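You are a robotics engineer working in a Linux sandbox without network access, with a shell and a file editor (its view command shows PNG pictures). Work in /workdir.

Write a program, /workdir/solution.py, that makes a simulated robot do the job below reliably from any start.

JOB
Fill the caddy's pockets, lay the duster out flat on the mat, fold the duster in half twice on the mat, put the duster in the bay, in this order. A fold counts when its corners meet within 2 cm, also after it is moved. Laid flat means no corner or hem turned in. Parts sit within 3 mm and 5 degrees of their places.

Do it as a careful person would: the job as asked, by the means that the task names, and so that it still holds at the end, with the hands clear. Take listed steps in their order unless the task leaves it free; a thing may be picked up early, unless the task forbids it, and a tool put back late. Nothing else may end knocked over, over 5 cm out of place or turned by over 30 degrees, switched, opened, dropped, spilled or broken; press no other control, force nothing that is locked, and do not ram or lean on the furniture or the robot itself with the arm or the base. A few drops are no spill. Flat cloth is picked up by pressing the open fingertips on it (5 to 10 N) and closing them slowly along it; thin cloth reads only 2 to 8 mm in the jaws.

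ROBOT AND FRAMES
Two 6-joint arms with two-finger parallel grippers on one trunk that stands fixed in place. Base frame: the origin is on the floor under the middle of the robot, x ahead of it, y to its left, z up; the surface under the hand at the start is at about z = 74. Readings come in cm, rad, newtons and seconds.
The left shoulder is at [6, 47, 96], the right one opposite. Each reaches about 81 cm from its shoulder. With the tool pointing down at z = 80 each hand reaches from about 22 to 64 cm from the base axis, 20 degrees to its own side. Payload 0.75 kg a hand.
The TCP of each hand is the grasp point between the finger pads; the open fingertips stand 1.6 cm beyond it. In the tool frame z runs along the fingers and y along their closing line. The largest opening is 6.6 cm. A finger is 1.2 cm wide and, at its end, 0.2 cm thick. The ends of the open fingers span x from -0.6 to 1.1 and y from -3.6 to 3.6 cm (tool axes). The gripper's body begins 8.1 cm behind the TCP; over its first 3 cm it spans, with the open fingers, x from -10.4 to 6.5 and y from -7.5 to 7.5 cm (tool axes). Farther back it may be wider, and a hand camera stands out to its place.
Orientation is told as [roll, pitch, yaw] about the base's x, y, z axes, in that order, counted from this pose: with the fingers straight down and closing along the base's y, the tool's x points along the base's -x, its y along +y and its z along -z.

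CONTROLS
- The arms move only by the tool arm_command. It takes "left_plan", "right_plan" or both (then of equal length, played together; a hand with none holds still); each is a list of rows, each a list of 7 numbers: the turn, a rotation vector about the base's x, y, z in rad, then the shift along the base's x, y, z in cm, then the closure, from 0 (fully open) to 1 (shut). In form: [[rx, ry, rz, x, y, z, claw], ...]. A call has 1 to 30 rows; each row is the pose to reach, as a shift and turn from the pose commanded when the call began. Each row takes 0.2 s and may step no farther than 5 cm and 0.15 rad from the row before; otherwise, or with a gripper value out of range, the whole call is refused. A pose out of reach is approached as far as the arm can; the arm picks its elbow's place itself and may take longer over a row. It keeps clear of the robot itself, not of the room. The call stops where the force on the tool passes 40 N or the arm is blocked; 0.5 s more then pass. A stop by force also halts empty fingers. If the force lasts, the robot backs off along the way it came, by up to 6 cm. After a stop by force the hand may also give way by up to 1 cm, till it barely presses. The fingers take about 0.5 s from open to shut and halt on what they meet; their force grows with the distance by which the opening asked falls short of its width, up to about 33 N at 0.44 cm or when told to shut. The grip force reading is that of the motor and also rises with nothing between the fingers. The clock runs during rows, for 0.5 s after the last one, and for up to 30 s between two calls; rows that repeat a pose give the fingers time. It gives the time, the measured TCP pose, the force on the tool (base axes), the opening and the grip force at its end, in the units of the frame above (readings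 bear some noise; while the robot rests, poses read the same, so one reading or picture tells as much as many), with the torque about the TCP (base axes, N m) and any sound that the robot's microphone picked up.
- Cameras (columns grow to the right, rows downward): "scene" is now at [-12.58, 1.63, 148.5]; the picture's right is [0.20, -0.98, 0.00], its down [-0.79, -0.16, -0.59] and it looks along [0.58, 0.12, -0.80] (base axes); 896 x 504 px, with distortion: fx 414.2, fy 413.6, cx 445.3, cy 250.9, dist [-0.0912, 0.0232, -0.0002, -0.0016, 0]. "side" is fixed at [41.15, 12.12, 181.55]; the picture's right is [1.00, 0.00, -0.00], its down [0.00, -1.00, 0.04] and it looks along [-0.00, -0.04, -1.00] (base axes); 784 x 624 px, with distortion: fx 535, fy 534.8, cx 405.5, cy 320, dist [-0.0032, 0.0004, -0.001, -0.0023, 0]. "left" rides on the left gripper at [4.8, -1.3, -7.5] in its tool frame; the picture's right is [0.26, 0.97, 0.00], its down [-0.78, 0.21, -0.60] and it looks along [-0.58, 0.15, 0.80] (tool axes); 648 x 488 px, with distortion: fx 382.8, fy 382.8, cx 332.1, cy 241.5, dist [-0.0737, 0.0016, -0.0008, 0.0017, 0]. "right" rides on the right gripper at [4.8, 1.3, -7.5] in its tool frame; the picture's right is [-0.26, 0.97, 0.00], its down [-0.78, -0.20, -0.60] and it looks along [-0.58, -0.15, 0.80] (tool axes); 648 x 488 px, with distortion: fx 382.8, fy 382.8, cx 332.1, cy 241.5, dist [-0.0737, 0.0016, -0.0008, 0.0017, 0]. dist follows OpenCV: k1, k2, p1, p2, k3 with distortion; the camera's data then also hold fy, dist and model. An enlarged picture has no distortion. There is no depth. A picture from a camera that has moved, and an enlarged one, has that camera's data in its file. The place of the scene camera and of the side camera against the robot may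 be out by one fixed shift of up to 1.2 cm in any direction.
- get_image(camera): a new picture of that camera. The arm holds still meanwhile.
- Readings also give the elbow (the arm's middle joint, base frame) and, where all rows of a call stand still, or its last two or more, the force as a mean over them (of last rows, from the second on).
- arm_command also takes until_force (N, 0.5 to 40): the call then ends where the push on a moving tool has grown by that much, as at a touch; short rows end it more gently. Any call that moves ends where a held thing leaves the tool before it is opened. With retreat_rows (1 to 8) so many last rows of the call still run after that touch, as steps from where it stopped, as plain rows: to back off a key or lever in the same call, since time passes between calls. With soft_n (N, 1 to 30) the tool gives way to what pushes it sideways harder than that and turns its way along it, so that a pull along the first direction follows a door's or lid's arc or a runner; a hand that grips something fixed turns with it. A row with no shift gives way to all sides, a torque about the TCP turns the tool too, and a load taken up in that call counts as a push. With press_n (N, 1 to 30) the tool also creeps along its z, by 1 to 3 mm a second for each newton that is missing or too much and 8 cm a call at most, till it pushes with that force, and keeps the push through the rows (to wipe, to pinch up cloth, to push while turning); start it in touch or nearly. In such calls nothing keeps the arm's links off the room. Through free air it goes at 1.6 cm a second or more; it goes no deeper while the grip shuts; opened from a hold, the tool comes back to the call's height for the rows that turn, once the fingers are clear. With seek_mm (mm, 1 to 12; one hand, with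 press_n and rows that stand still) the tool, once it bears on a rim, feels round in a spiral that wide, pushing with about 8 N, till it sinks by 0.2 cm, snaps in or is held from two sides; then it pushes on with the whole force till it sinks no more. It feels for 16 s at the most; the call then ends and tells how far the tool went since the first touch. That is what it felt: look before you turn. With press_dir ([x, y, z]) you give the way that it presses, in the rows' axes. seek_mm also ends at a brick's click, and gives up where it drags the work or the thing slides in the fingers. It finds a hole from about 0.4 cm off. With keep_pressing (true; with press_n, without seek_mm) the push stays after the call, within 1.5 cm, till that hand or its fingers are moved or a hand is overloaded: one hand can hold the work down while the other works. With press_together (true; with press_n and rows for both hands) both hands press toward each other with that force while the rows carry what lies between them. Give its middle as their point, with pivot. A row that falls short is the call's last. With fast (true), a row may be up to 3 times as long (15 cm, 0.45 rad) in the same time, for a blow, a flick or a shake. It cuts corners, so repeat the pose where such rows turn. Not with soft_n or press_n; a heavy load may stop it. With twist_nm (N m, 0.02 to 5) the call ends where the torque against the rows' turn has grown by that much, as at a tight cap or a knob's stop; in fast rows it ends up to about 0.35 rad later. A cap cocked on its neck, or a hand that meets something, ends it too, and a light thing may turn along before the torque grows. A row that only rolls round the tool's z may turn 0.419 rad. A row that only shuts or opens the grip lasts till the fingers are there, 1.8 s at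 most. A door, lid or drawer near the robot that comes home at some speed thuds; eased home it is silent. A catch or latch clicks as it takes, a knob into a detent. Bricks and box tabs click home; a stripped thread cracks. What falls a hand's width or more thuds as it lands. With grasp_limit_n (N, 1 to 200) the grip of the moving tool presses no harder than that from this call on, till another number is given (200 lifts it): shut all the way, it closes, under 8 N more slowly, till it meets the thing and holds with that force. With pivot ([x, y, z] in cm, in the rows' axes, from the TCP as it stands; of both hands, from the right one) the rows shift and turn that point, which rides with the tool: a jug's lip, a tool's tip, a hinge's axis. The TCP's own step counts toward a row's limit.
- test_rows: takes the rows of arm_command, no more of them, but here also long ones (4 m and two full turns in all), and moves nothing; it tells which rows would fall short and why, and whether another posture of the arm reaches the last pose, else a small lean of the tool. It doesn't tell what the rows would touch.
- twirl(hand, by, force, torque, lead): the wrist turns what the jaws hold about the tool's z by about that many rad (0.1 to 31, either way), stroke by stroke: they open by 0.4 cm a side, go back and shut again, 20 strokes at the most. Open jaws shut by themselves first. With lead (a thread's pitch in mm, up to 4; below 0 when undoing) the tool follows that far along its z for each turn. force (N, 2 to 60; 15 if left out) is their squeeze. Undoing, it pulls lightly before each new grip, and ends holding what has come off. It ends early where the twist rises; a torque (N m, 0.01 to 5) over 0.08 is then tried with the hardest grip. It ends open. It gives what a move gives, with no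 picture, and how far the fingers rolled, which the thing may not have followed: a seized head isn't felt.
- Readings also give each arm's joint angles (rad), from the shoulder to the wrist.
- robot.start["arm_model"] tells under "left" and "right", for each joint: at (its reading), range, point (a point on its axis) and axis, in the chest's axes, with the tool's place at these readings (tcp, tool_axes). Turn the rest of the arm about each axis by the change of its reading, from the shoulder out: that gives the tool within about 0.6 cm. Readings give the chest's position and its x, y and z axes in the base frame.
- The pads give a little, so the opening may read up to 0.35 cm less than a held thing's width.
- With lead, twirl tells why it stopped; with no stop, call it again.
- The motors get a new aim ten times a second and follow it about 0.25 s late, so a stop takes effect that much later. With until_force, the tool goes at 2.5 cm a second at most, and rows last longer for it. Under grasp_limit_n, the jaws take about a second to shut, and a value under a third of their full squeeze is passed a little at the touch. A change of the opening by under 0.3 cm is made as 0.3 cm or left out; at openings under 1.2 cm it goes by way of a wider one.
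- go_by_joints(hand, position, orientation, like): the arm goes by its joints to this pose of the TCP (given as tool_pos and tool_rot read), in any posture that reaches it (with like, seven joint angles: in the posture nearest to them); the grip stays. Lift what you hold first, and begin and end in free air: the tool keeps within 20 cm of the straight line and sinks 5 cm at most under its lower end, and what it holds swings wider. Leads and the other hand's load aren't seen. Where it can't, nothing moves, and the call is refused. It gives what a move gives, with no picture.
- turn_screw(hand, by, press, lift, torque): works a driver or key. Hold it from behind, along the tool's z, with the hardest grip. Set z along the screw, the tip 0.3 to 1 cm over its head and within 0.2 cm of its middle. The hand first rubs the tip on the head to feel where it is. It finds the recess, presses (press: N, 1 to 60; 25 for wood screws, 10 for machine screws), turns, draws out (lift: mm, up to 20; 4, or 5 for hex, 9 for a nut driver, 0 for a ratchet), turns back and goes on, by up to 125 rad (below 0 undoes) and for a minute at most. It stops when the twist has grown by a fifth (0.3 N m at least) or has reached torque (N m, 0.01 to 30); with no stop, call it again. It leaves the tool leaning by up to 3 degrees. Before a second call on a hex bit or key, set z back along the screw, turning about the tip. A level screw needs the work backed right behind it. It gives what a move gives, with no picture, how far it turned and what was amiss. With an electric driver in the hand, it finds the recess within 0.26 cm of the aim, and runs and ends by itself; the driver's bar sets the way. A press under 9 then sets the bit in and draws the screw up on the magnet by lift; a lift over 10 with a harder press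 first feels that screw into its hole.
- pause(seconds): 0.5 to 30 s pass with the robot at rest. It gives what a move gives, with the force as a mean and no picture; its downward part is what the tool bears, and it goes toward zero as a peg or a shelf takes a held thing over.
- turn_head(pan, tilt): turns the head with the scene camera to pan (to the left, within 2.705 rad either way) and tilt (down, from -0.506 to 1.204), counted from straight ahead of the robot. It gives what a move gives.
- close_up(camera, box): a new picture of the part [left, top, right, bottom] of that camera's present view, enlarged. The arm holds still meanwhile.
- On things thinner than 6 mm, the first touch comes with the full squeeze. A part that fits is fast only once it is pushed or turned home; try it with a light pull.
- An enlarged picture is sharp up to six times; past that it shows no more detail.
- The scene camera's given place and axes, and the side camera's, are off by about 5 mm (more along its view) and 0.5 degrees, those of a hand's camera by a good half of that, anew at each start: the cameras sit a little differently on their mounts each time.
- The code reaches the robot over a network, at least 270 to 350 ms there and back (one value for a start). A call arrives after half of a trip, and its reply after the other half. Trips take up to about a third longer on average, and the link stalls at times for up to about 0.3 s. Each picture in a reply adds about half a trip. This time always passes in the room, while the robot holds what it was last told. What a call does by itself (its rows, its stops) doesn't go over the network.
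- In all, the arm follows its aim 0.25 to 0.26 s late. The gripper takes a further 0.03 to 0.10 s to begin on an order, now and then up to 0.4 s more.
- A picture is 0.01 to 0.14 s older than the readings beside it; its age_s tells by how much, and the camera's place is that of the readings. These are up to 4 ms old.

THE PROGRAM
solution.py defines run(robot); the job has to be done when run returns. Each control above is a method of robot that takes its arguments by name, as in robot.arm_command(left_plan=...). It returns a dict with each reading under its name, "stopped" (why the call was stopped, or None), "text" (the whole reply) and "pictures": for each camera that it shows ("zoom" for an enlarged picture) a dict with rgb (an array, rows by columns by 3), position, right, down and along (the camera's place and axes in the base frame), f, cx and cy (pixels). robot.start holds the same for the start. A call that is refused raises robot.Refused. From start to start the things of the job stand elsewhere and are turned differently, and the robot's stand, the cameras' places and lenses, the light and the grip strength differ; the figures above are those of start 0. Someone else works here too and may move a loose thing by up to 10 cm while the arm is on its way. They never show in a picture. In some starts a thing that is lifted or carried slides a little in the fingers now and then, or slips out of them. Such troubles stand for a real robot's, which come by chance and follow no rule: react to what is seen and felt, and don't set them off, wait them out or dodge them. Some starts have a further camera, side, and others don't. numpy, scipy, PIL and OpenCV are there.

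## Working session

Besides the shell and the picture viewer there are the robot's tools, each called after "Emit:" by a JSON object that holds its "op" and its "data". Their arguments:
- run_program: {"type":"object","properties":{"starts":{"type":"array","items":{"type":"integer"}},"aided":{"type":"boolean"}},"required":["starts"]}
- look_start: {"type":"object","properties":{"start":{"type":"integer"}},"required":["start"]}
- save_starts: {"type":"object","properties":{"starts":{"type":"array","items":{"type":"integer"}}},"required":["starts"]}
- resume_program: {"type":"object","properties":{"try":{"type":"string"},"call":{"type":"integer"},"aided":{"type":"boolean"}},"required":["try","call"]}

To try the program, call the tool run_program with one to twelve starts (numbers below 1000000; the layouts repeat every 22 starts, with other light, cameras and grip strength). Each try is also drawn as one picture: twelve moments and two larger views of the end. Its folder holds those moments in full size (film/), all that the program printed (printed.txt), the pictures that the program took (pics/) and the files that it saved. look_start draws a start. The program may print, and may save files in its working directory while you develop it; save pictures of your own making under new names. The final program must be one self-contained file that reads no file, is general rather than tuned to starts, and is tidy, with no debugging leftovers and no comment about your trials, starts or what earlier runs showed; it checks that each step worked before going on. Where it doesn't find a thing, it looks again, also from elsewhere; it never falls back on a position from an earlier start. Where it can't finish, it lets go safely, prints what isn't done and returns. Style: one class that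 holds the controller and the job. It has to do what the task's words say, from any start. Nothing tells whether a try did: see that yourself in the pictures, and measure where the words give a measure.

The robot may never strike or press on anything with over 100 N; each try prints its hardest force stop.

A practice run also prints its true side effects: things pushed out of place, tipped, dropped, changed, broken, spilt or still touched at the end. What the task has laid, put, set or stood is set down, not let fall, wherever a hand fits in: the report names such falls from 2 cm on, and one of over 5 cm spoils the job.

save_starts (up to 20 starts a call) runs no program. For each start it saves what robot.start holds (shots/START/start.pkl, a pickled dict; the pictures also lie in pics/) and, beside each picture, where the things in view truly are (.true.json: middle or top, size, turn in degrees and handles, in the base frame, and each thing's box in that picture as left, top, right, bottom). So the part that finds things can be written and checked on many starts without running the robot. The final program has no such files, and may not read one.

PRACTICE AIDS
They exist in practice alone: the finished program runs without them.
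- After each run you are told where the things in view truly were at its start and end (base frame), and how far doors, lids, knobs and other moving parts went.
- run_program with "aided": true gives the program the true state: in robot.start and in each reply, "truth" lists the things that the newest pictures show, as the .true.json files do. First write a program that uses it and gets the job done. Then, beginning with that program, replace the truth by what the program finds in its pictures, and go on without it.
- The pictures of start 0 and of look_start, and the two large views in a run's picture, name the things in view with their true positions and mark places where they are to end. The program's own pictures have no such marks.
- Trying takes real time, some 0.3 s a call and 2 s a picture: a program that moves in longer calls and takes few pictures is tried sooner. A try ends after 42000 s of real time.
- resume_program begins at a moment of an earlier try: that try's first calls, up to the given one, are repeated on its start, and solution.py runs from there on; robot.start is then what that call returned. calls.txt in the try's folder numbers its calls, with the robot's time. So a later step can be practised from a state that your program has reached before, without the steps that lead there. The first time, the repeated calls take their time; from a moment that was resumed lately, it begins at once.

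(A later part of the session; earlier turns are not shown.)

Emit:
{"op": "run_program", "data": {"starts": [0,1,3,5,6,7,8,9,10,13,14,16], "aided": true}}

```text
start 0: the program ran to its end; ended at 1610 s after 680 calls; force stops 0; side effects: none; picture: runs/052_start0/film.png
truly, at the start (base frame, cm): lens cleaner bottle middle [36.2, -11.3, 78.8], turned 108.0 degrees; pocket line tester middle [55.9, -7.0, 77.4], turned 114.0 degrees; pocket torch middle [64.8, -9.5, 77.8], turned 106.0 degrees; fuse case middle [49.5, -1.9, 75.8], turned -173.0 degrees; spare lock relay middle [32.9, -1.9, 75.9], turned -49.0 degrees; spare push switch middle [61.8, -1.7, 75.8], turned -48.0 degrees; small screw pot middle [48.3, -7.9, 76.0], turned -175.0 degrees; duster middle [52.2, 37.5, 75.8], its own corners [[54.3, 45.8, 74.1], [52.8, 37.3, 74.1], [42.3, 27.7, 74.1], [60.6, 35.2, 74.1]], 27% lying open; mat top [49.6, 19.0, 74.0], turned -90.0 degrees; bay top [55.6, -27.5, 74.4], turned -90.0 degrees; service caddy middle [48.8, -27.5, 75.2], turned -90.0 degrees
truly, at the end (base frame, cm): lens cleaner bottle middle [42.6, -20.7, 79.2], turned 106.0 degrees; pocket line tester middle [42.7, -27.4, 77.8], turned -90.0 degrees; pocket torch middle [42.7, -34.3, 78.2], turned 31.0 degrees; fuse case middle [36.1, -20.0, 76.2], turned -90.0 degrees; spare lock relay middle [36.0, -25.4, 76.3], turned 90.0 degrees; spare push switch middle [36.0, -29.8, 76.2], turned 11.0 degrees; small screw pot middle [36.1, -34.9, 76.4], turned 35.0 degrees; duster middle [45.5, 16.6, 74.1], its own corners [[58.9, 32.2, 74.2], [29.9, 29.6, 74.1], [31.6, 0.8, 74.1], [60.9, 3.5, 74.2]], 99% lying open; mat top [49.6, 19.0, 74.0], turned -90.0 degrees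; bay top [55.7, -27.5, 74.4], turned -90.0 degrees; service caddy middle [48.8, -27.5, 75.2], turned -90.0 degrees

start 1: the program ran to its end; ended at 1614 s after 702 calls; force stops 0; side effects: none; picture: runs/052_start1/film.png
truly, at the start (base frame, cm): lens cleaner bottle middle [65.9, -10.8, 78.8], turned -152.0 degrees; pocket line tester middle [49.2, -17.9, 77.4], turned 159.0 degrees; pocket torch middle [50.5, -6.4, 77.8], turned -133.0 degrees; fuse case middle [41.7, -13.3, 75.8], turned 16.0 degrees; spare lock relay middle [34.7, -16.5, 75.9], turned -102.0 degrees; spare push switch middle [56.0, -7.5, 75.8], turned 24.0 degrees; small screw pot middle [43.7, -5.9, 76.0], turned -73.0 degrees; duster middle [46.2, 41.7, 75.7], its own corners [[47.1, 49.8, 74.1], [47.5, 42.3, 74.1], [40.0, 30.0, 74.1], [52.2, 40.5, 75.5]], 24% lying open; mat top [49.6, 14.0, 74.0], turned -90.0 degrees; bay top [55.6, -32.5, 74.4], turned -90.0 degrees; service caddy middle [48.8, -32.5, 75.2], turned -90.0 degrees
truly, at the end (base frame, cm): lens cleaner bottle middle [42.7, -25.6, 79.2], turned 133.0 degrees; pocket line tester middle [42.6, -32.5, 77.8], turned 90.0 degrees; pocket torch middle [42.7, -39.3, 78.2], turned 153.0 degrees; fuse case middle [36.1, -25.1, 76.2], turned -90.0 degrees; spare lock relay middle [36.0, -30.4, 76.3], turned 90.0 degrees; spare push switch middle [36.0, -34.9, 76.2], turned -6.0 degrees; small screw pot middle [36.1, -39.9, 76.4], turned 137.0 degrees; duster middle [52.6, -1.8, 74.5], its own corners [[57.4, 15.1, 74.8], [45.8, 7.6, 74.1], [42.8, -19.0, 74.7], [54.5, -11.0, 74.2]], 70% lying open; mat top [49.6, 14.0, 74.0], turned -90.0 degrees; bay top [55.7, -32.5, 74.4], turned -90.0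 degrees; service caddy middle [48.9, -32.5, 75.2], turned -90.0 degrees

start 3: the program ran to its end; ended at 1737 s after 722 calls; force stops 0; side effects: none; picture: runs/052_start3/film.png
truly, at the start (base frame, cm): lens cleaner bottle middle [57.7, -6.5, 78.8], turned 148.0 degrees; pocket line tester middle [34.4, -17.9, 77.4], turned 72.0 degrees; pocket torch middle [58.2, -14.6, 77.8], turned 102.0 degrees; fuse case middle [32.9, -11.2, 75.8], turned -15.0 degrees; spare lock relay middle [40.9, -9.8, 75.9], turned -101.0 degrees; spare push switch middle [65.4, -13.9, 75.8], turned -63.0 degrees; small screw pot middle [45.6, -17.2, 76.0], turned 21.0 degrees; duster middle [52.7, 37.3, 76.1], its own corners [[55.0, 45.1, 74.1], [53.0, 38.5, 74.1], [44.2, 28.7, 74.1], [57.8, 33.1, 76.4]], 24% lying open; mat top [49.6, 14.0, 74.0], turned -90.0 degrees; bay top [55.6, -32.5, 74.4], turned -90.0 degrees
truly, at the end (base frame, cm): lens cleaner bottle middle [42.6, -25.7, 79.2], turned 59.0 degrees; pocket line tester middle [42.6, -32.5, 77.8], turned 89.0 degrees; pocket torch middle [42.6, -39.4, 78.2], turned 42.0 degrees; fuse case middle [36.0, -25.1, 76.2], turned -90.0 degrees; spare lock relay middle [36.0, -30.5, 76.3], turned -90.0 degrees; spare push switch middle [36.0, -35.0, 76.2], turned -122.0 degrees; small screw pot middle [36.0, -40.0, 76.4], turned 141.0 degrees; duster middle [46.5, -1.5, 74.6], its own corners [[52.3, -12.8, 78.1], [36.6, -6.7, 74.3], [31.6, 10.5, 74.6], [58.2, 9.4, 74.1]], 63% lying open; mat top [49.6, 14.0, 74.0], turned -90.0 degrees; bay top [55.6, -32.5, 74.4], turned -90.0 degrees; service caddy middle [48.8, -32.5, 75.2], turned -90.0 degrees

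start 5: the program ran to its end; ended at 1646 s after 707 calls; force stops 0; side effects: none; picture: runs/052_start5/film.png
truly, at the start (base frame, cm): lens cleaner bottle middle [40.8, -6.6, 78.8], turned 50.0 degrees; pocket line tester middle [60.6, -12.1, 77.4], turned -82.0 degrees; pocket torch middle [66.1, -11.8, 77.8], turned 157.0 degrees; fuse case middle [33.2, -13.5, 75.8], turned 170.0 degrees; spare lock relay middle [58.1, -18.4, 75.9], turned 130.0 degrees; spare push switch middle [59.2, -5.6, 75.8], turned -170.0 degrees; small screw pot middle [47.3, -16.8, 76.1], turned -74.0 degrees; duster middle [53.5, 36.7, 76.1], its own corners [[56.6, 45.7, 74.1], [56.4, 36.4, 74.1], [46.2, 26.1, 74.1], [56.8, 31.8, 75.4]], 22% lying open; mat top [49.6, 14.0, 74.0], turned -90.0 degrees; bay top [55.6, -32.5, 74.4], turned -90.0 degrees
truly, at the end (base frame, cm): lens cleaner bottle middle [42.7, -25.8, 79.2], turned 50.0 degrees; pocket line tester middle [42.7, -32.6, 77.8], turned 90.0 degrees; pocket torch middle [42.6, -39.4, 78.2], turned 51.0 degrees; fuse case middle [36.0, -25.2, 76.2], turned -90.0 degrees; spare lock relay middle [36.0, -30.4, 76.3], turned -90.0 degrees; spare push switch middle [36.1, -35.0, 76.2], turned 160.0 degrees; small screw pot middle [36.0, -39.9, 76.4], turned 134.0 degrees; duster middle [44.2, 8.0, 74.3], its own corners [[30.4, 23.5, 74.1], [33.0, -2.4, 74.1], [53.0, -4.5, 75.0], [57.9, 19.8, 75.8]], 92% lying open; mat top [49.6, 14.0, 74.0], turned -90.0 degrees; bay top [55.7, -32.5, 74.4], turned -90.0 degrees; service caddy middle [48.8, -32.6, 75.2], turned -90.0 degrees

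start 6: the program ran to its end; ended at 1676 s after 728 calls; force stops 0; side effects: none; picture: runs/052_start6/film.png
truly, at the start (base frame, cm): lens cleaner bottle middle [55.9, -19.0, 78.8], turned -47.0 degrees; pocket line tester middle [63.9, -13.0, 77.4], turned 171.0 degrees; pocket torch middle [38.2, -18.5, 77.8], turned -133.0 degrees; fuse case middle [26.8, -19.7, 75.8], turned -63.0 degrees; spare lock relay middle [34.0, -12.8, 75.9], turned -172.0 degrees; spare push switch middle [54.7, -10.7, 75.8], turned -81.0 degrees; small screw pot middle [44.7, -15.7, 76.0], turned 146.0 degrees; duster middle [51.2, 34.7, 76.0], its own corners [[53.4, 42.4, 74.1], [51.2, 35.6, 74.1], [43.3, 24.2, 74.1], [58.2, 30.8, 74.1]], 24% lying open; mat top [44.6, 9.0, 74.0], turned -90.0 degrees; bay top [50.6, -37.5, 74.4], turned -90.0 degrees
truly, at the end (base frame, cm): lens cleaner bottle middle [37.7, -30.8, 79.2], turned -152.0 degrees; pocket line tester middle [37.7, -37.5, 77.8], turned -90.0 degrees; pocket torch middle [37.6, -44.4, 78.2], turned -133.0 degrees; fuse case middle [31.1, -30.1, 76.2], turned -91.0 degrees; spare lock relay middle [31.1, -35.4, 76.3], turned 90.0 degrees; spare push switch middle [31.1, -39.9, 76.2], turned 114.0 degrees; small screw pot middle [31.0, -44.9, 76.4], turned 41.0 degrees; duster middle [35.3, 3.5, 74.9], its own corners [[47.7, -0.9, 74.1], [28.9, -10.8, 74.1], [46.2, 6.5, 74.1], [40.8, 14.4, 74.2]], 42% lying open; mat top [44.6, 9.0, 74.0], turned -90.0 degrees; bay top [50.7, -37.5, 74.4], turned -90.0 degrees; service caddy middle [43.9, -37.5, 75.2], turned -90.0 degrees

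start 7: the program ran to its end; ended at 1677 s after 748 calls; force stops 0; side effects: none; picture: runs/052_start7/film.png
truly, at the start (base frame, cm): lens cleaner bottle middle [59.5, -10.6, 78.8], turned -138.0 degrees; pocket line tester middle [46.4, -14.8, 77.4], turned -9.0 degrees; pocket torch middle [38.8, -22.0, 77.8], turned -135.0 degrees; fuse case middle [52.8, -12.8, 75.8], turned 86.0 degrees; spare lock relay middle [37.9, -13.3, 75.9], turned 66.0 degrees; spare push switch middle [64.7, -23.0, 75.8], turned -119.0 degrees; small screw pot middle [51.3, -21.6, 76.1], turned -89.0 degrees; duster middle [53.2, 27.9, 76.1], its own corners [[57.1, 35.8, 74.1], [55.0, 26.6, 74.1], [46.3, 16.5, 74.1], [56.5, 23.4, 74.1]], 22% lying open; mat top [49.6, 9.0, 74.0], turned -90.0 degrees; bay top [55.6, -37.5, 74.4], turned -90.0 degrees
truly, at the end (base frame, cm): lens cleaner bottle middle [41.2, -31.6, 79.2], turned 132.0 degrees; pocket line tester middle [41.4, -38.4, 77.8], turned -88.0 degrees; pocket torch middle [41.5, -45.2, 78.2], turned -135.0 degrees; fuse case middle [34.7, -31.1, 76.2], turned 91.0 degrees; spare lock relay middle [34.8, -36.5, 76.3], turned -89.0 degrees; spare push switch middle [34.9, -40.9, 76.2], turned 114.0 degrees; small screw pot middle [34.9, -46.0, 76.4], turned -120.0 degrees; duster middle [46.1, 6.2, 74.2], its own corners [[60.5, -8.5, 74.7], [31.6, -7.8, 74.9], [31.5, 19.4, 75.3], [60.2, 20.2, 74.1]], 95% lying open; mat top [49.6, 9.0, 74.0], turned -90.0 degrees; bay top [54.4, -38.1, 74.4], turned -89.0 degrees; service caddy middle [47.6, -38.2, 75.2], turned -89.0 degrees

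start 8: the program ran to its end; ended at 1673 s after 715 calls; force stops 0; side effects: none; picture: runs/052_start8/film.png
truly, at the start (base frame, cm): lens cleaner bottle middle [50.0, -10.5, 78.8], turned 179.0 degrees; pocket line tester middle [63.9, -12.5, 77.4], turned -72.0 degrees; pocket torch middle [44.1, -19.7, 77.8], turned -94.0 degrees; fuse case middle [38.9, -22.4, 75.8], turned -79.0 degrees; spare lock relay middle [38.3, -14.9, 75.9], turned -90.0 degrees; spare push switch middle [57.1, -19.7, 75.8], turned -139.0 degrees; small screw pot middle [50.4, -20.1, 76.0], turned -29.0 degrees; duster middle [48.5, 27.8, 76.0], its own corners [[53.3, 33.2, 74.1], [48.1, 28.1, 74.1], [39.0, 18.5, 74.1], [52.0, 21.5, 74.3]], 21% lying open; mat top [44.6, 9.0, 74.0], turned -90.0 degrees; bay top [50.6, -37.5, 74.4], turned -90.0 degrees; service caddy middle [43.8, -37.5, 75.2], turned -90.0 degrees
truly, at the end (base frame, cm): lens cleaner bottle middle [38.0, -30.6, 79.2], turned 59.0 degrees; pocket line tester middle [38.1, -37.4, 77.8], turned 90.0 degrees; pocket torch middle [38.2, -44.2, 78.2], turned -93.0 degrees; fuse case middle [31.4, -30.0, 76.2], turned 90.0 degrees; spare lock relay middle [31.5, -35.4, 76.3], turned 91.0 degrees; spare push switch middle [31.5, -39.9, 76.2], turned 86.0 degrees; small screw pot middle [31.5, -44.8, 76.4], turned 62.0 degrees; duster middle [49.6, -2.5, 74.3], its own corners [[55.7, 14.7, 74.7], [55.1, -10.8, 74.2], [39.5, -19.2, 75.8], [34.5, 8.6, 74.5]], 78% lying open; mat top [44.6, 9.0, 74.0], turned -90.0 degrees; bay top [51.2, -37.2, 74.4], turned -89.0 degrees; service caddy middle [44.3, -37.3, 75.2], turned -89.0 degrees

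start 9: the program ran to its end; ended at 1718 s after 791 calls; force stops 0; side effects: none; picture: runs/052_start9/film.png
truly, at the start (base frame, cm): lens cleaner bottle middle [56.5, -36.7, 78.8], turned 165.0 degrees; pocket line tester middle [27.2, -33.4, 77.4], turned 69.0 degrees; pocket torch middle [35.5, -31.1, 77.8], turned 45.0 degrees; fuse case middle [42.3, -34.2, 75.8], turned 6.0 degrees; spare lock relay middle [41.6, -25.8, 75.9], turned 62.0 degrees; spare push switch middle [48.1, -28.5, 75.8], turned -164.0 degrees; small screw pot middle [50.2, -36.2, 76.0], turned -158.0 degrees; duster middle [39.4, 13.9, 75.5], its own corners [[44.1, 20.2, 74.1], [40.2, 14.9, 74.1], [29.0, 5.1, 74.1], [29.5, 14.5, 74.1]], 28% lying open; mat top [39.6, -6.0, 74.0], turned -90.0 degrees; bay top [45.6, -52.5, 74.4], turned -90.0 degrees; service caddy middle [38.8, -52.5, 75.2], turned -90.0 degrees; leaflet middle [74.3, -35.7, 87.3], turned -87.0 degrees
truly, at the end (base frame, cm): lens cleaner bottle middle [32.8, -45.7, 79.2], turned 165.0 degrees; pocket line tester middle [33.0, -52.4, 77.8], turned 90.0 degrees; pocket torch middle [33.0, -59.3, 78.2], turned 44.0 degrees; fuse case middle [26.2, -45.0, 76.2], turned -89.0 degrees; spare lock relay middle [26.3, -50.4, 76.3], turned 90.0 degrees; spare push switch middle [26.4, -54.9, 76.2], turned 46.0 degrees; small screw pot middle [26.3, -59.9, 76.4], turned 171.0 degrees; duster middle [37.5, -3.8, 74.8], its own corners [[45.7, 5.8, 74.1], [43.8, 8.5, 74.1], [43.1, -16.4, 74.5], [44.1, -14.1, 76.1]], 41% lying open; mat top [39.6, -6.0, 74.0], turned -90.0 degrees; bay top [46.0, -52.3, 74.4], turned -89.0 degrees; service caddy middle [39.1, -52.3, 75.2], turned -89.0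 degrees

start 10: the program ran to its end; ended at 1628 s after 689 calls; force stops 0; side effects: none; picture: runs/052_start10/film.png
truly, at the start (base frame, cm): lens cleaner bottle middle [61.5, -38.7, 78.8], turned 29.0 degrees; pocket line tester middle [45.7, -34.6, 77.4], turned -109.0 degrees; pocket torch middle [37.1, -32.2, 77.8], turned -14.0 degrees; fuse case middle [31.1, -37.2, 75.8], turned 63.0 degrees; spare lock relay middle [45.7, -40.9, 75.9], turned -56.0 degrees; spare push switch middle [55.4, -42.5, 75.8], turned -163.0 degrees; small screw pot middle [39.2, -42.2, 76.0], turned -98.0 degrees; duster middle [38.5, 9.7, 75.9], its own corners [[43.8, 17.6, 74.1], [40.8, 9.6, 74.1], [26.8, 6.2, 74.1], [40.3, 2.4, 75.1]], 24% lying open; mat top [44.6, -11.0, 74.0], turned -90.0 degrees; bay top [50.6, -57.5, 74.4], turned -90.0 degrees; service caddy middle [43.8, -57.5, 75.2], turned -90.0 degrees
truly, at the end (base frame, cm): lens cleaner bottle middle [37.5, -50.8, 79.2], turned -91.0 degrees; pocket line tester middle [37.6, -57.5, 77.8], turned -91.0 degrees; pocket torch middle [37.6, -64.4, 78.2], turned -14.0 degrees; fuse case middle [30.9, -50.2, 76.2], turned -90.0 degrees; spare lock relay middle [31.0, -55.5, 76.3], turned 90.0 degrees; spare push switch middle [31.0, -60.0, 76.2], turned 92.0 degrees; small screw pot middle [31.0, -65.0, 76.4], turned -39.0 degrees; duster middle [41.9, 2.7, 74.2], its own corners [[55.5, 17.8, 74.4], [57.5, -10.8, 74.2], [27.9, -12.2, 74.1], [27.9, 16.3, 74.2]], 98% lying open; mat top [44.6, -11.0, 74.0], turned -90.0 degrees; bay top [50.6, -57.5, 74.4], turned -90.0 degrees; service caddy middle [43.8, -57.5, 75.2], turned -90.0 degrees

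start 13: the program ran to its end; ended at 1575 s after 699 calls; force stops 0; side effects: none; picture: runs/052_start13/film.png
truly, at the start (base frame, cm): lens cleaner bottle middle [37.5, -38.2, 78.8], turned -21.0 degrees; pocket line tester middle [43.2, -41.3, 77.4], turned -94.0 degrees; pocket torch middle [62.9, -43.1, 77.8], turned -32.0 degrees; fuse case middle [31.1, -31.7, 75.8], turned 34.0 degrees; spare lock relay middle [45.8, -33.5, 75.9], turned 110.0 degrees; spare push switch middle [60.8, -34.4, 75.8], turned -40.0 degrees; small screw pot middle [27.8, -39.3, 76.0], turned -7.0 degrees; duster middle [50.4, 15.9, 75.9], its own corners [[53.9, 23.5, 74.1], [53.9, 15.9, 74.1], [42.9, 4.3, 74.1], [55.6, 15.5, 74.6]], 24% lying open; mat top [44.6, -11.0, 74.0], turned -90.0 degrees; bay top [50.6, -57.5, 74.4], turned -90.0 degrees; service caddy middle [43.8, -57.5, 75.2], turned -90.0 degrees
truly, at the end (base frame, cm): lens cleaner bottle middle [37.6, -50.8, 79.2], turned -21.0 degrees; pocket line tester middle [37.6, -57.5, 77.8], turned -90.0 degrees; pocket torch middle [37.5, -64.4, 78.2], turned -138.0 degrees; fuse case middle [31.0, -50.1, 76.2], turned -90.0 degrees; spare lock relay middle [30.9, -55.5, 76.3], turned -90.0 degrees; spare push switch middle [31.0, -59.9, 76.2], turned 51.0 degrees; small screw pot middle [30.9, -64.9, 76.4], turned -82.0 degrees; duster middle [36.9, -1.7, 74.7], its own corners [[42.8, 5.7, 74.4], [41.8, -3.7, 74.1], [46.1, 1.6, 74.5], [45.2, 2.9, 74.3]], 28% lying open; mat top [44.6, -11.0, 74.0], turned -90.0 degrees; bay top [50.6, -57.5, 74.4], turned -90.0 degrees; service caddy middle [43.8, -57.5, 75.2], turned -90.0 degrees

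start 14: the program ran to its end; ended at 1693 s after 751 calls; force stops 0; side effects: none; picture: runs/052_start14/film.png
truly, at the start (base frame, cm): lens cleaner bottle middle [22.9, -17.9, 78.8], turned 139.0 degrees; pocket line tester middle [35.0, -18.8, 77.4], turned 17.0 degrees; pocket torch middle [52.2, -17.6, 77.8], turned 60.0 degrees; fuse case middle [26.5, -24.2, 75.8], turned 11.0 degrees; spare lock relay middle [56.8, -26.5, 75.9], turned 84.0 degrees; spare push switch middle [44.8, -15.5, 75.8], turned -152.0 degrees; small screw pot middle [35.6, -26.9, 76.1], turned -70.0 degrees; duster middle [43.9, 25.0, 75.7], its own corners [[46.9, 32.7, 74.1], [45.3, 23.6, 74.1], [36.9, 13.8, 74.1], [46.8, 16.6, 75.0]], 20% lying open; mat top [39.6, 4.0, 74.0], turned -90.0 degrees; bay top [45.6, -42.5, 74.4], turned -90.0 degrees; service caddy middle [38.8, -42.5, 75.2], turned -90.0 degrees; leaflet middle [71.9, -21.0, 87.3], turned -97.0 degrees
truly, at the end (base frame, cm): lens cleaner bottle middle [32.6, -35.8, 79.2], turned 140.0 degrees; pocket line tester middle [32.6, -42.6, 77.8], turned -90.0 degrees; pocket torch middle [32.6, -49.4, 78.2], turned -74.0 degrees; fuse case middle [26.1, -35.1, 76.2], turned 90.0 degrees; spare lock relay middle [26.0, -40.5, 76.3], turned -91.0 degrees; spare push switch middle [26.0, -44.9, 76.2], turned 148.0 degrees; small screw pot middle [26.1, -49.9, 76.4], turned 140.0 degrees; duster middle [40.4, 0.8, 74.2], its own corners [[26.4, 16.0, 74.1], [25.7, -13.1, 74.2], [54.6, -14.5, 74.6], [51.7, 11.1, 74.1]], 99% lying open; mat top [39.6, 4.0, 74.0], turned -90.0 degrees; bay top [45.7, -42.5, 74.4], turned -90.0 degrees; service caddy middle [38.8, -42.5, 75.2], turned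 -90.0 degrees

start 16: the program ran to its end; ended at 1650 s after 721 calls; force stops 0; side effects: none; picture: runs/052_start16/film.png
truly, at the start (base frame, cm): lens cleaner bottle middle [29.9, -28.0, 78.8], turned -121.0 degrees; pocket line tester middle [24.9, -36.0, 77.4], turned 55.0 degrees; pocket torch middle [54.7, -33.1, 77.8], turned -50.0 degrees; fuse case middle [22.1, -28.8, 75.8], turned 62.0 degrees; spare lock relay middle [42.2, -36.0, 75.9], turned -58.0 degrees; spare push switch middle [48.0, -27.8, 75.8], turned 69.0 degrees; small screw pot middle [41.6, -26.9, 76.1], turned -113.0 degrees; duster middle [43.1, 17.9, 75.9], its own corners [[47.3, 25.4, 74.1], [42.8, 18.2, 74.1], [32.7, 9.8, 74.1], [48.9, 13.4, 74.1]], 24% lying open; mat top [39.6, -6.0, 74.0], turned -90.0 degrees; bay top [45.6, -52.5, 74.4], turned -90.0 degrees; service caddy middle [38.8, -52.5, 75.2], turned -90.0 degrees
truly, at the end (base frame, cm): lens cleaner bottle middle [32.8, -45.8, 79.2], turned -120.0 degrees; pocket line tester middle [32.8, -52.6, 77.8], turned 90.0 degrees; pocket torch middle [32.8, -59.4, 78.2], turned -52.0 degrees; fuse case middle [26.2, -45.2, 76.2], turned 89.0 degrees; spare lock relay middle [26.1, -50.5, 76.3], turned 90.0 degrees; spare push switch middle [26.1, -55.0, 76.2], turned -84.0 degrees; small screw pot middle [26.2, -59.9, 76.4], turned 61.0 degrees; duster middle [35.4, -6.9, 75.1], its own corners [[42.9, 0.4, 75.0], [38.1, -1.8, 74.1], [42.3, -0.1, 74.1], [41.2, 1.0, 74.1]], 26% lying open; mat top [39.6, -6.0, 74.0], turned -90.0 degrees; bay top [45.8, -52.6, 74.4], turned -90.0 degrees; service caddy middle [39.0, -52.6, 75.2], turned -90.0 degrees
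```

```bash
cd /workdir; for r in $(ls -d runs/052_* | sort -t t -k3 -n); do echo "$r: $(python3 - $r <<'E'
import sys
out=[]
for l in open(sys.argv[1]+'/log.txt'):
    h,_,t=l.partition('] '); t=t.strip(); w=t.split()
    if not l.startswith('['): out.append('\n'+l[:150].rstrip()); continue
    n=h[1:].split('|')
    if t.startswith('PARTS'): out.append(f'P{w[1][0]}@{n[2]}{n[3]}')
    elif t.startswith('LOOK'): out.append(f"{n[0]}:{w[1][-3:] if w[1][0]=='0' else w[1]}")
    elif t.startswith('PASS'): out.append({'trail':'T','rough':'r','hem':'H','turn':'U','bend':'B'}[w[1]])
    elif t.startswith('MISSED'): out.append('x')
    elif t.startswith(('FOLD','TIDY','STOW','BACK')): out.append(w[0])
    elif t.startswith('ERR') and 'max' in t: out.append('<'+w[w.index('max')+1]+'>')
print(' '.join(out))
E
)"; done
```

```text
runs/052_start0: PT@t321r562 144:.29 x T 165:.31 T 178:.33 r 211:.46 r 229:.80 r 248:.84 U 266:.30 T 285:.42 r 305:.48 x r 326:.48 r 348:.59 r 374:.95 U 392:.85 H 415:.95 U 433:.89 H 450:1.01 FOLD1 465:.48 FOLD2 484:.26 485:.26 <2.1> TIDY 501:.26 <2.1> STOW 517:.26 r 532:.42 r 557:.41 r 572:.54 r 595:.52 r 613:.99 H 630:1.01 FOLD1 645:.48 646:.48 r 663:.96 H 680:1.00
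runs/052_start1: PT@t272r496 125:.26 T 138:.43 r 163:.53 r 182:.72 r 200:.99 B 207:.99 H 235:.92 r 261:.90 U 278:.66 T 292:.43 r 323:.47 r 340:.48 r 358:.79 U 375:.77 H 393:.98 B 406:1.01 H 423:.99 U 441:.85 H 457:1.00 FOLD1 472:.49 FOLD2 491:.27 492:.27 <2.6> TIDY 507:.28 <2.5> STOW 523:.28 r 544:.29 r 563:.37 r 586:.59 r 604:.92 r 623:1.00 U 645:.80 H 662:.96 H 677:.93 U 702:.73
runs/052_start3: PT@t307r538 146:.28 T 159:.36 x r 179:.35 r 197:.43 x r 217:.42 r 236:.77 r 254:.96 B 268:1.00 U 284:.84 H 301:1.01 H 325:1.00 U 343:.85 H 361:.94 H 380:.43 T 394:.41 r 414:.70 r 432:.97 H 455:1.01 H 479:.98 U 498:.77 H 520:.96 H 538:.97 U 563:.83 H 581:1.00 H 600:1.00 FOLD1 615:.49 FOLD2 637:.25 638:.25 <3.1> TIDY 652:.26 <3.4> STOW 668:.26 r 686:.26 r 702:.41 r 722:.63
runs/052_start5: PT@t310r552 146:.23 T 160:.40 r 183:.99 H 201:1.02 FOLD1 216:.49 FOLD2 236:.25 237:.25 <3.4> TIDY 253:.25 <3.4> STOW <2.0> BACK 278:.31 T 292:.32 r 310:.40 r 331:.30 r 353:.78 r 372:.94 U 390:.86 H 407:.98 H 431:1.00 U 450:.80 H 468:.99 H 486:.98 B 493:.98 U 508:.88 H 526:1.01 B 539:1.00 r 564:.96 H 580:.88 H 597:.94 U 616:.71 r 634:.97 H 651:.98 H 674:.86 r 690:.99 H 707:.93
runs/052_start6: PT@t294r521 143:.27 T 157:.33 r 176:.67 r 196:.98 B 208:1.00 H 230:1.01 H 253:1.00 FOLD1 267:.49 FOLD2 284:.43 285:.43 r 302:.95 H 318:.94 H 336:.99 FOLD1 350:.49 FOLD2 366:.40 367:.40 r 387:1.00 U 404:.84 H 427:.99 B 440:1.00 H 458:1.01 FOLD1 472:.50 473:.50 r 492:1.00 H 509:1.00 FOLD1 524:.47 FOLD2 539:.37 540:.37 r 559:1.00 H 576:.93 H 592:1.00 FOLD1 606:.47 FOLD2 621:.38 622:.38 r 641:1.01 H 658:1.01 FOLD1 672:.51 FOLD2 688:.41 689:.42 r 706:.39 r 728:.40
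runs/052_start7: PT@t424r786 211:.25 x T 230:.25 x T 251:.26 T 264:.34 r 295:.34 r 325:.99 B 337:.97 H 360:.84 r 379:.97 U 401:.83 H 419:.98 H 436:1.01 U 455:.84 H 477:.98 H 493:.99 U 512:.83 H 527:.91 H 551:.81 r 573:.87 r 601:.93 U 618:.81 H 643:.93 U 661:.82 H 677:.98 H 694:.99 U 711:.80 H 730:1.00 H 748:.97
runs/052_start8: PT@t276r490 134:.23 T 148:.31 r 173:.38 x r 194:.39 r 214:.80 H 233:.89 r 252:.84 H 273:.87 H 290:.70 T 304:.54 r 321:.82 r 341:.98 H 359:.98 FOLD1 373:.48 FOLD2 394:.26 395:.26 <1.7> TIDY 412:.26 <1.7> STOW <2.5> BACK 447:.29 T 461:.19 T 486:.28 r 511:.48 r 530:.71 r 549:.99 B 557:.99 U 580:.84 H 602:.99 B 614:1.00 H 631:.96 U 648:.77 H 673:.99 H 691:.98 U 715:.79
runs/052_start9: PT@t267r474 143:.30 T 157:.48 r 177:.73 r 193:.99 H 210:.99 H 227:1.01 FOLD1 242:.49 FOLD2 257:.44 258:.44 r 275:.62 r 300:.94 H 318:.96 H 335:.96 U 353:.80 H 369:.98 FOLD1 383:.49 FOLD2 402:.25 403:.25 <2.5> TIDY 421:.25 <2.9> STOW 437:.25 r 454:.39 r 473:.49 r 499:.88 U 523:.69 r 546:1.01 H 563:1.01 FOLD1 577:.49 FOLD2 596:.27 597:.27 <4.3> TIDY 614:.27 <4.1> STOW <3.7> BACK 651:.26 <4.6> TIDY 665:.26 <4.3> STOW 680:.26 r 705:.72 r 726:1.01 H 742:.98 H 759:.97 FOLD1 774:.49 FOLD2 790:.41 791:.41
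runs/052_start10: PT@t248r430 119:.23 T 133:.39 r 153:.49 r 169:.78 r 188:.77 U 206:.98 B 218:.99 U 243:.80 H 259:.99 B 272:.99 H 289:1.01 FOLD1 304:.48 FOLD2 326:.28 327:.28 <2.4> TIDY 343:.28 <3.2> STOW <4.2> BACK 382:.28 <4.7> TIDY 398:.29 <5.5> 403:.29 r 426:.37 r 445:.56 r 464:.59 r 481:.66 r 508:.99 H 524:.83 H 542:.87 U 561:.42 T 574:.29 r 593:.50 r 608:.55 r 628:.49 r 653:.92 U 671:.72 r 689:.99
runs/052_start13: PT@t250r458 131:.24 T 145:.28 r 172:.59 r 192:1.00 H 210:.98 H 233:.98 U 259:.79 H 282:.99 B 295:1.01 U 312:.85 H 329:.99 B 337:.99 H 352:.99 r 371:.99 U 388:.82 H 405:1.01 FOLD1 420:.49 FOLD2 435:.38 436:.38 r 456:.51 r 482:.47 r 502:.49 r 518:.96 H 535:.98 H 552:1.01 U 576:.81 H 601:.99 B 613:1.00 H 631:1.01 FOLD1 646:.49 FOLD2 665:.25 666:.25 <8.1> 668:.25 r 683:.27 r 699:.27
runs/052_start14: PT@t283r502 133:.21 T 146:.34 r 163:.45 r 189:.48 r 215:.64 r 240:.92 U 258:.81 H 282:.99 B 289:.99 H 312:.95 U 330:.83 H 347:.99 FOLD1 366:.53 367:.53 r 392:.99 B 405:1.01 H 423:1.02 FOLD1 442:.55 443:.55 r 463:1.00 H 486:.92 H 508:1.00 U 526:.95 H 549:.98 B 559:.98 H 577:1.00 B 584:1.00 U 609:.80 H 631:.97 B 644:1.00 r 669:.96 B 682:.98 H 700:1.00 FOLD1 714:.51 715:.51 r 734:.98 H 751:1.00
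runs/052_start16: PT@t334r605 166:.25 T 184:.31 r 210:.71 r 226:.71 r 243:.77 r 261:.95 H 279:.96 H 296:.99 B 304:1.00 FOLD1 318:.48 FOLD2 333:.42 334:.42 r 352:.91 H 369:.97 H 386:.96 FOLD1 401:.47 FOLD2 421:.27 422:.27 <1.4> TIDY 439:.27 <2.2> STOW 455:.27 r 471:.45 r 488:.84 r 508:.99 H 525:.98 H 542:.95 U 559:.82 H 582:.96 H 601:.97 FOLD1 622:.47 623:.47 r 641:1.00 H 659:.98 H 682:1.00 FOLD1 696:.48 FOLD2 715:.26 716:.26 <5.4> 721:.26
```

```bash
cd /workdir; for r in runs/052_*; do echo "== $r"; grep -E "ERR|FOLD|TIDY|STOW|BACK|SCOOP.*False|  hand |over|strip" $r/log.txt | sed -E 's/\|p[0-9]+\|t[0-9]+\|r[0-9]+//; s/ +/ /g' | cut -c1-150; done
```

```text
== runs/052_start0
[450] FOLD1
[465] ERR fold1 [-0.6 -0.09 0. ] [-0.9 0.01 0. ] top 1.9
[465] strip True True
[465] FOLD2 0.6
[486] ERR fold2 max 2.1 top 2.7 | inL [-0.01 -0.5 -0.1 ] | inR [-0.4 0.21 -0.2 ] | outR [ 1.08 -1.32 -0.2 ]
[489] hand [12.61 15.19 16.16 15.67] [1.18 1.17 1.82 0.05] 1.23 0.35 True [-0.24 -0.41]
[489] TIDY 3.5 4 0.6 left
[502] ERR tidy max 2.1 top 3.1 | inL [ 0.21 0.9 -0.2 ] | inR [-0.18 1.4 -0.3 ] | outR [ 1.3 -0.12 -0.3 ]
[505] hand [13.37 15.04 15.6 15.85] [1.45 1.56 1.42 0.2 ] 1.28 0.29 True [-0.24 -0.22]
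[505] STOW 0 7 0.6
[516] SCOOP right False
[630] FOLD1
[645] ERR fold1 [-1.09 0.42 -0.1 ] [-2.04 -2.87 0.4 ] top 2.5
[645] strip False True
== runs/052_start1
[457] FOLD1
[472] ERR fold1 [-0.9 -0.41 0. ] [-0.69 -0.91 0. ] top 2.0
[472] strip True True
[472] FOLD2 0.9
[493] ERR fold2 max 2.6 top 2.8 | inL [-1.4 0.49 0.3 ] | inR [-1.6 -0.01 0. ] | outR [-0.88 -2.01 0.1 ]
[496] hand [14.35 15.37 15.44 15.56] [0.7 2.19 1.17 0.11] 1.67 0.10 True [ 0.01 -0.34]
[496] TIDY 0 9 0.6 left
[506] SCOOP left False
[508] ERR tidy max 2.5 top 2.9 | inL [-1.11 1.79 0.3 ] | inR [-1.21 1.39 -0.1 ] | outR [-0.6 -0.6 0. ]
[511] hand [13.81 15.47 15.82 16.98] [1.44 1.96 1.26 0.58] 1.54 0.15 True [-0. -0.45]
[511] STOW 3.5 7 0.6
[522] SCOOP right False
== runs/052_start10
[289] FOLD1
[304] ERR fold1 [-1.1 0. -0.1] [-0.9 -0.5 0.1] top 1.9
[304] strip True True
[304] FOLD2 0.6
[328] ERR fold2 max 2.4 top 2.8 | inL [-1.9 0.6 -0.5] | inR [-1.1 0.1 -0.5] | outR [-0.5 -1.4 -0.4]
[331] hand [16.3 14.91 13.74 15.75] [0.69 1.52 1.5 0.36] 1.31 0.23 True [-0.09 0.31]
[331] TIDY 0 4 0.6 right
[344] ERR tidy max 3.2 top 3.2 | inL [-2.9 1.3 -0.5] | inR [-2.2 1.1 -0.6] | outR [-1.5 -0.4 -0.5]
[347] hand [17.71 14.67 13.12 16.15] [1.59 1.7 0.89 0.1 ] 1.41 0.31 True [-0.12 0.29]
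[347] STOW 0 7 0.6
[363] ERR bay max 4.2 top 3.5 | inL [-3.5 2.2 0.4] | inR [-2.6 2.3 0.3] | outR [-2.2 1.4 0.2]
[366] hand [11.78 15.97 17.94 16.64] [3.16 0.17 3.21 0.29] 2.33 0.60 False [-0.26 0.81]
[366] over [ 1.68 -0.48]
[366] BACK 3.5 0.9
[383] ERR back max 4.7 top 2.5 | inL [-3.2 3.4 0.2] | inR [-1.7 3. 0. ] | outR [-1.7 2.4 0. ]
[386] hand [17.78 14.11 13.34 16.15] [2.33 1.18 1.46 0.17] 1.80 0.32 False [-0.05 0.25]
[386] TIDY 3.5 9 0.9 right
[399] ERR tidy max 5.5 top 2.4 | inL [-3.1 4.6 0.1] | inR [-1.6 4.4 -0.1] | outR [-1.5 4.2 -0.1]
[402] hand [17.52 14.67 13.36 17.01] [1.98 1.11 1.02 0.41] 1.63 0.33 True [-0.07 0.26]
== runs/052_start13
[405] FOLD1
[420] ERR fold1 [-0.31 1.6 -1.9 ] [ 0.1 -0.2 -1.2] top 2.0
[420] strip True True
[420] FOLD2 0.9
[435] ERR still strip [ 0.19 1.4 -1.7 ] [ 0.2 -0.3 -1. ] top 5.3
[631] FOLD1
[646] ERR fold1 [-1.2 0.19 -0.4 ] [-0.19 -1.3 -2.5 ] top 2.7
[646] strip True True
[646] FOLD2 0.6
[667] ERR fold2 max 8.1 top 3.1 | inL [-0.4 -0.4 0. ] | inR [-2.8 0.38 0. ] | outR [-6.27 -5.14 0. ]
== runs/052_start14
[347] FOLD1
[366] ERR fold1 [-3.4 3.3 -1.6] [-0.7 1.4 -1. ] top 1.9
[366] strip False True
[423] FOLD1
[442] ERR fold1 [-5.2 2. 0.6] [-1.5 2.3 0. ] top 2.3
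[442] strip False True
[700] FOLD1
[714] ERR fold1 [-1. 0.9 1. ] [-1.9 -0. 0. ] top 1.8
[714] strip False True
== runs/052_start16
[304] FOLD1
[318] ERR fold1 [-1.2 -0.02 -0.1 ] [-1.1 0.18 0. ] top 2.8
[318] strip True True
[318] FOLD2 0.9
[333] ERR still strip [-2.32 0.96 0.8 ] [-1.97 -1.64 0. ] top 3.7
[386] FOLD1
[401] ERR fold1 [ 0.2 0. -0.2] [-0.49 -0.41 -1. ] top 2.1
[401] strip False True
[401] FOLD2 0.6
[423] ERR fold2 max 1.4 top 2.5 | inL [-0.1 0.2 -0.1] | inR [-1.2 0.08 -0.8 ] | outR [-0.29 -0.61 -1.1 ]
[427] hand [16.33 14.19 13.35 16.03] [0.85 1.52 1.54 0.49] 1.25 0.33 True [-0.1 0.41]
[427] TIDY 0 9 0.6 right
[440] ERR tidy max 2.2 top 2.7 | inL [ 1.67 1.33 -0.2 ] | inR [ 1.07 1.52 -0.5 ] | outR [ 1.58 1.03 -1.1 ]
[443] hand [16.31 14.99 12.66 15.35] [0.23 1.32 1.05 0.35] 0.90 0.28 True [0. 0.08]
[443] STOW 0 7 0.0
[454] SCOOP right False
[601] FOLD1
[622] ERR fold1 [-3.85 2.43 -0.8 ] [-2.93 -3.76 0. ] top 3.8
[622] strip False True
[682] FOLD1
[696] ERR fold1 [-0.58 -1.11 -0.6 ] [-0.68 -0.91 0. ] top 2.4
[696] strip True True
[696] FOLD2 0.9
[717] ERR fold2 max 5.4 top 3.4 | inL [-1.71 0.57 -0.9 ] | inR [-0.59 -0.51 -0.9 ] | outR [-4.76 -2.29 -0.9 ]
[720] hand [15.12 15.26 13.64 15.4 ] [0.24 1.48 2.15 0.37] 1.61 0.16 True [0.03 0.32]
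== runs/052_start3
[600] FOLD1
[615] ERR fold1 [-0.3 0.1 -0.2] [-1.4 -0.41 -0.2 ] top 2.6
[615] strip True True
[615] FOLD2 0.6
[639] ERR fold2 max 3.1 top 3.4 | inL [-0.6 0.6 -0.2] | inR [-1. 0.19 -0.3 ] | outR [-1.88 -2.21 -0.3 ]
[642] hand [11. 15.91 16.48 16.52] [1.09 0.45 2.22 0.48] 1.42 0.46 False [-0.48 -0.25]
[642] TIDY 3.5 9 0.6 left
[651] SCOOP left False
[653] ERR tidy max 3.4 top 3.1 | inL [-0.51 0.8 -0.2 ] | inR [-1. 0.49 -0.3 ] | outR [-2.18 -2.22 -0.3 ]
[657] hand [11.74 15.85 15.33 16.69] [0.66 0.06 0.95 1.08] 0.66 0.21 False [-0.05 -0.31]
[657] STOW 3.5 7 0.0
[667] SCOOP right False
== runs/052_start5
[201] FOLD1
[216] ERR fold1 [-0.7 0.4 -0.1] [-1.4 -0.49 0. ] top 2.1
[216] strip True True
[216] FOLD2 0.9
[238] ERR fold2 max 3.4 top 2.7 | inL [ 0.1 0.5 -0.8] | inR [-2.41 -1.59 -1.3 ] | outR [ 0.99 -1.4 -1.3 ]
[241] hand [13.53 14.72 15.44 15.94] [0.78 1.91 0.97 0.13] 1.52 0.22 True [-0.37 -0.41]
[241] TIDY 0 4 0.6 left
[254] ERR tidy max 3.4 top 2.8 | inL [ 0.1 0.7 -0.8] | inR [-2.61 -1.29 -1.2 ] | outR [ 0.79 -1.3 -1.2 ]
[257] hand [15.18 13.6 13.9 15.59] [0.51 0.26 2.16 0.29] 1.61 0.18 True [-0.51 0.17]
[257] STOW 0 7 0.0
[274] ERR bay max 2.0 top 3.1 | inL [ 0.2 0.4 -0.3] | inR [-1. 0.6 -0.8] | outR [ 0.7 -0.5 -0.9]
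[277] hand [14.64 15.29 14.6 15.31] [0.22 0.26 0.05 0.18] 0.46 0.00 True [ 0.2 -1.19]
[277] over [-1.75 -1.21]
[277] BACK 0 0.6
[277] SCOOP right False
== runs/052_start6
[253] FOLD1
[267] ERR fold1 [-0. 0.5 -1.5] [-1.1 -0. 0. ] top 1.9
[267] strip True True
[267] FOLD2 0.6
[284] ERR still strip [ 0.3 0.3 -1.6] [-0.7 -0.4 -0.1] top 3.8
[336] FOLD1
[350] ERR fold1 [-0.7 0.7 -0.2] [-1.5 0.1 -0.2] top 2.0
[350] strip True True
[350] FOLD2 0.9
[366] ERR still strip [-0.1 1.1 -0.4] [-1.9 -1.81 -0.4 ] top 4.6
[458] FOLD1
[472] ERR fold1 [-0.4 -1.1 0. ] [-2.4 -1.71 -1.6 ] top 2.8
[472] strip False True
[509] FOLD1
[524] ERR fold1 [-0.9 0.9 0. ] [-0.3 -0. -1.1] top 3.5
[524] strip True True
[524] FOLD2 0.6
[539] ERR still strip [-0.8 0.8 0. ] [-0.2 0.1 -1. ] top 3.8
[592] FOLD1
[606] ERR fold1 [-1.3 -0. -0.1] [ 0. -0.3 -0.9] top 3.2
[606] strip True True
[606] FOLD2 0.9
[621] ERR still strip [-2.2 1.19 -0.2 ] [-0.3 -1.2 -0.8] top 5.6
[658] FOLD1
[672] ERR fold1 [-0.8 -0.8 -0.1] [-2.2 -0.71 -0.7 ] top 1.9
[672] strip True True
[672] FOLD2 0.6
[688] ERR still strip [-1.9 1.29 0. ] [-1.79 -2.7 -0.7 ] top 4.9
== runs/052_start7
== runs/052_start8
[359] FOLD1
[373] ERR fold1 [-0. 0.3 -0.9] [-0.6 0.09 -0.9 ] top 1.9
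[373] strip True True
[373] FOLD2 0.6
[396] ERR fold2 max 1.7 top 2.4 | inL [ 0.2 0.1 -0.9] | inR [-0.5 0.29 -0.9 ] | outR [ 0.71 -0.89 -1.2 ]
[399] hand [13.17 15.06 15.88 15.77] [0.65 1.73 1.08 0.06] 1.35 0.23 True [-0.08 -0.38]
[399] TIDY 0 9 0.6 right
[413] ERR tidy max 1.7 top 2.3 | inL [ 0.3 0.4 -0.8] | inR [-0.41 0.5 -0.8 ] | outR [ 1. -0.39 -1.2 ]
[416] hand [15.76 14.89 13.09 15.37] [0.54 0.93 1.72 0.33] 1.37 0.24 True [-0.35 0.12]
[416] STOW 3.5 7 0.0
[432] ERR bay max 2.5 top 3.7 | inL [-0.22 2. -0.8 ] | inR [-0.73 2.29 -0.8 ] | outR [ 0.39 1.2 -1.2 ]
[435] hand [15.45 15.25 14.68 15.36] [0.86 0.59 0.43 0.13] 0.70 0.06 True [0.45 1.47]
[435] over [-0.48 -0.6 ]
[435] BACK 0 0.6
[444] SCOOP right False
== runs/052_start9
[227] FOLD1
[242] ERR fold1 [-1.9 -0.19 0. ] [-1.5 -0.19 0. ] top 2.0
[242] strip True True
[242] FOLD2 0.9
[257] ERR still strip [-1.7 -0.59 0. ] [-2. -0.29 0. ] top 4.1
[369] FOLD1
[383] ERR fold1 [-0.2 -0.1 -1.7] [-0.5 0.2 0.1] top 2.1
[383] strip True True
[383] FOLD2 0.6
[404] ERR fold2 max 2.5 top 3.8 | inL [-1.9 0.81 -1.4 ] | inR [-1.6 0.41 -1.5 ] | outR [-1.6 0.21 -1.6 ]
[408] hand [15.11 15.79 13.96 15.15] [0.37 1.01 2.34 0.49] 1.68 0.14 True [-0.71 0.34]
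[408] TIDY 3.5 9 0.6 right
[422] ERR tidy max 2.9 top 3.5 | inL [-1.79 1.91 -1.1 ] | inR [-1.69 1.81 -1.5 ] | outR [-1.69 1.71 -1.6 ]
[425] hand [15.72 15.34 14.02 15.42] [1.21 0.8 2.48 0.82] 1.79 0.11 True [-0.51 0.43]
[425] STOW 0 7 0.0
[436] SCOOP right False
[563] FOLD1
[577] ERR fold1 [-1.2 0.8 -1.1] [-0.5 0.5 -0.9] top 1.9
[577] strip True True
[577] FOLD2 0.9
[598] ERR fold2 max 4.3 top 2.7 | inL [ 2.6 0.69 -0.4 ] | inR [ 2.8 -0.01 -1.1 ] | outR [ 4. -0.51 -1.6 ]
[602] hand [15.36 15.17 13.97 15.63] [1.1 1.13 2.2 0.37] 1.60 0.08 True [-0.19 0.27]
[602] TIDY 0 4 0.6 right
[615] ERR tidy max 4.1 top 2.8 | inL [ 2.2 1.39 -0.9 ] | inR [ 2.4 0.89 -1.5 ] | outR [ 3.6 0.19 -2. ]
[618] hand [15.64 14.68 13.29 16.27] [1.19 1.04 1.69 0.11] 1.33 0.14 True [-0.15 0.33]
[618] STOW 3.5 5.5 0.4
[633] ERR bay max 3.7 top 2.9 | inL [ 1.81 2.29 -1.1 ] | inR [ 2.01 1.79 -1.6 ] | outR [ 2.9 0.89 -2.2 ]
[636] hand [14.86 15.52 15.03 15.79] [2.3 0.83 0.46 0.18] 2.49 0.05 True [1.64 1.89]
[636] over [1.22 0.64]
[636] BACK 3.5 0.6
[652] ERR back max 4.6 top 3.2 | inL [ 3.91 2.29 -0.7 ] | inR [ 3.91 2.09 -1.1 ] | outR [ 3.61 1.99 -1.7 ]
[655] hand [15.19 15.2 13.88 15.48] [0.29 1.18 2.39 0.1 ] 1.71 0.06 True [-0.15 0.28]
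[655] TIDY 3.5 9 0.9 right
[664] SCOOP right False
[666] ERR tidy max 4.3 top 3.1 | inL [ 3.31 2.69 -0.8 ] | inR [ 3.21 2.59 -1.2 ] | outR [ 3.01 2.39 -1.8 ]
[669] hand [14.93 15.27 14.55 14.87] [0.26 0.89 2.5 0.13] 1.68 0.05 True [-0.14 0.32]
[669] STOW 0 7 0.6
[679] SCOOP right False
[759] FOLD1
[774] ERR fold1 [-1.1 -0.1 0. ] [-0.9 -1. -1.3] top 2.2
[774] strip True True
[774] FOLD2 0.6
[790] ERR still strip [-1.89 2.71 0. ] [-1.01 -2.3 -1.6 ] top 4.7
```

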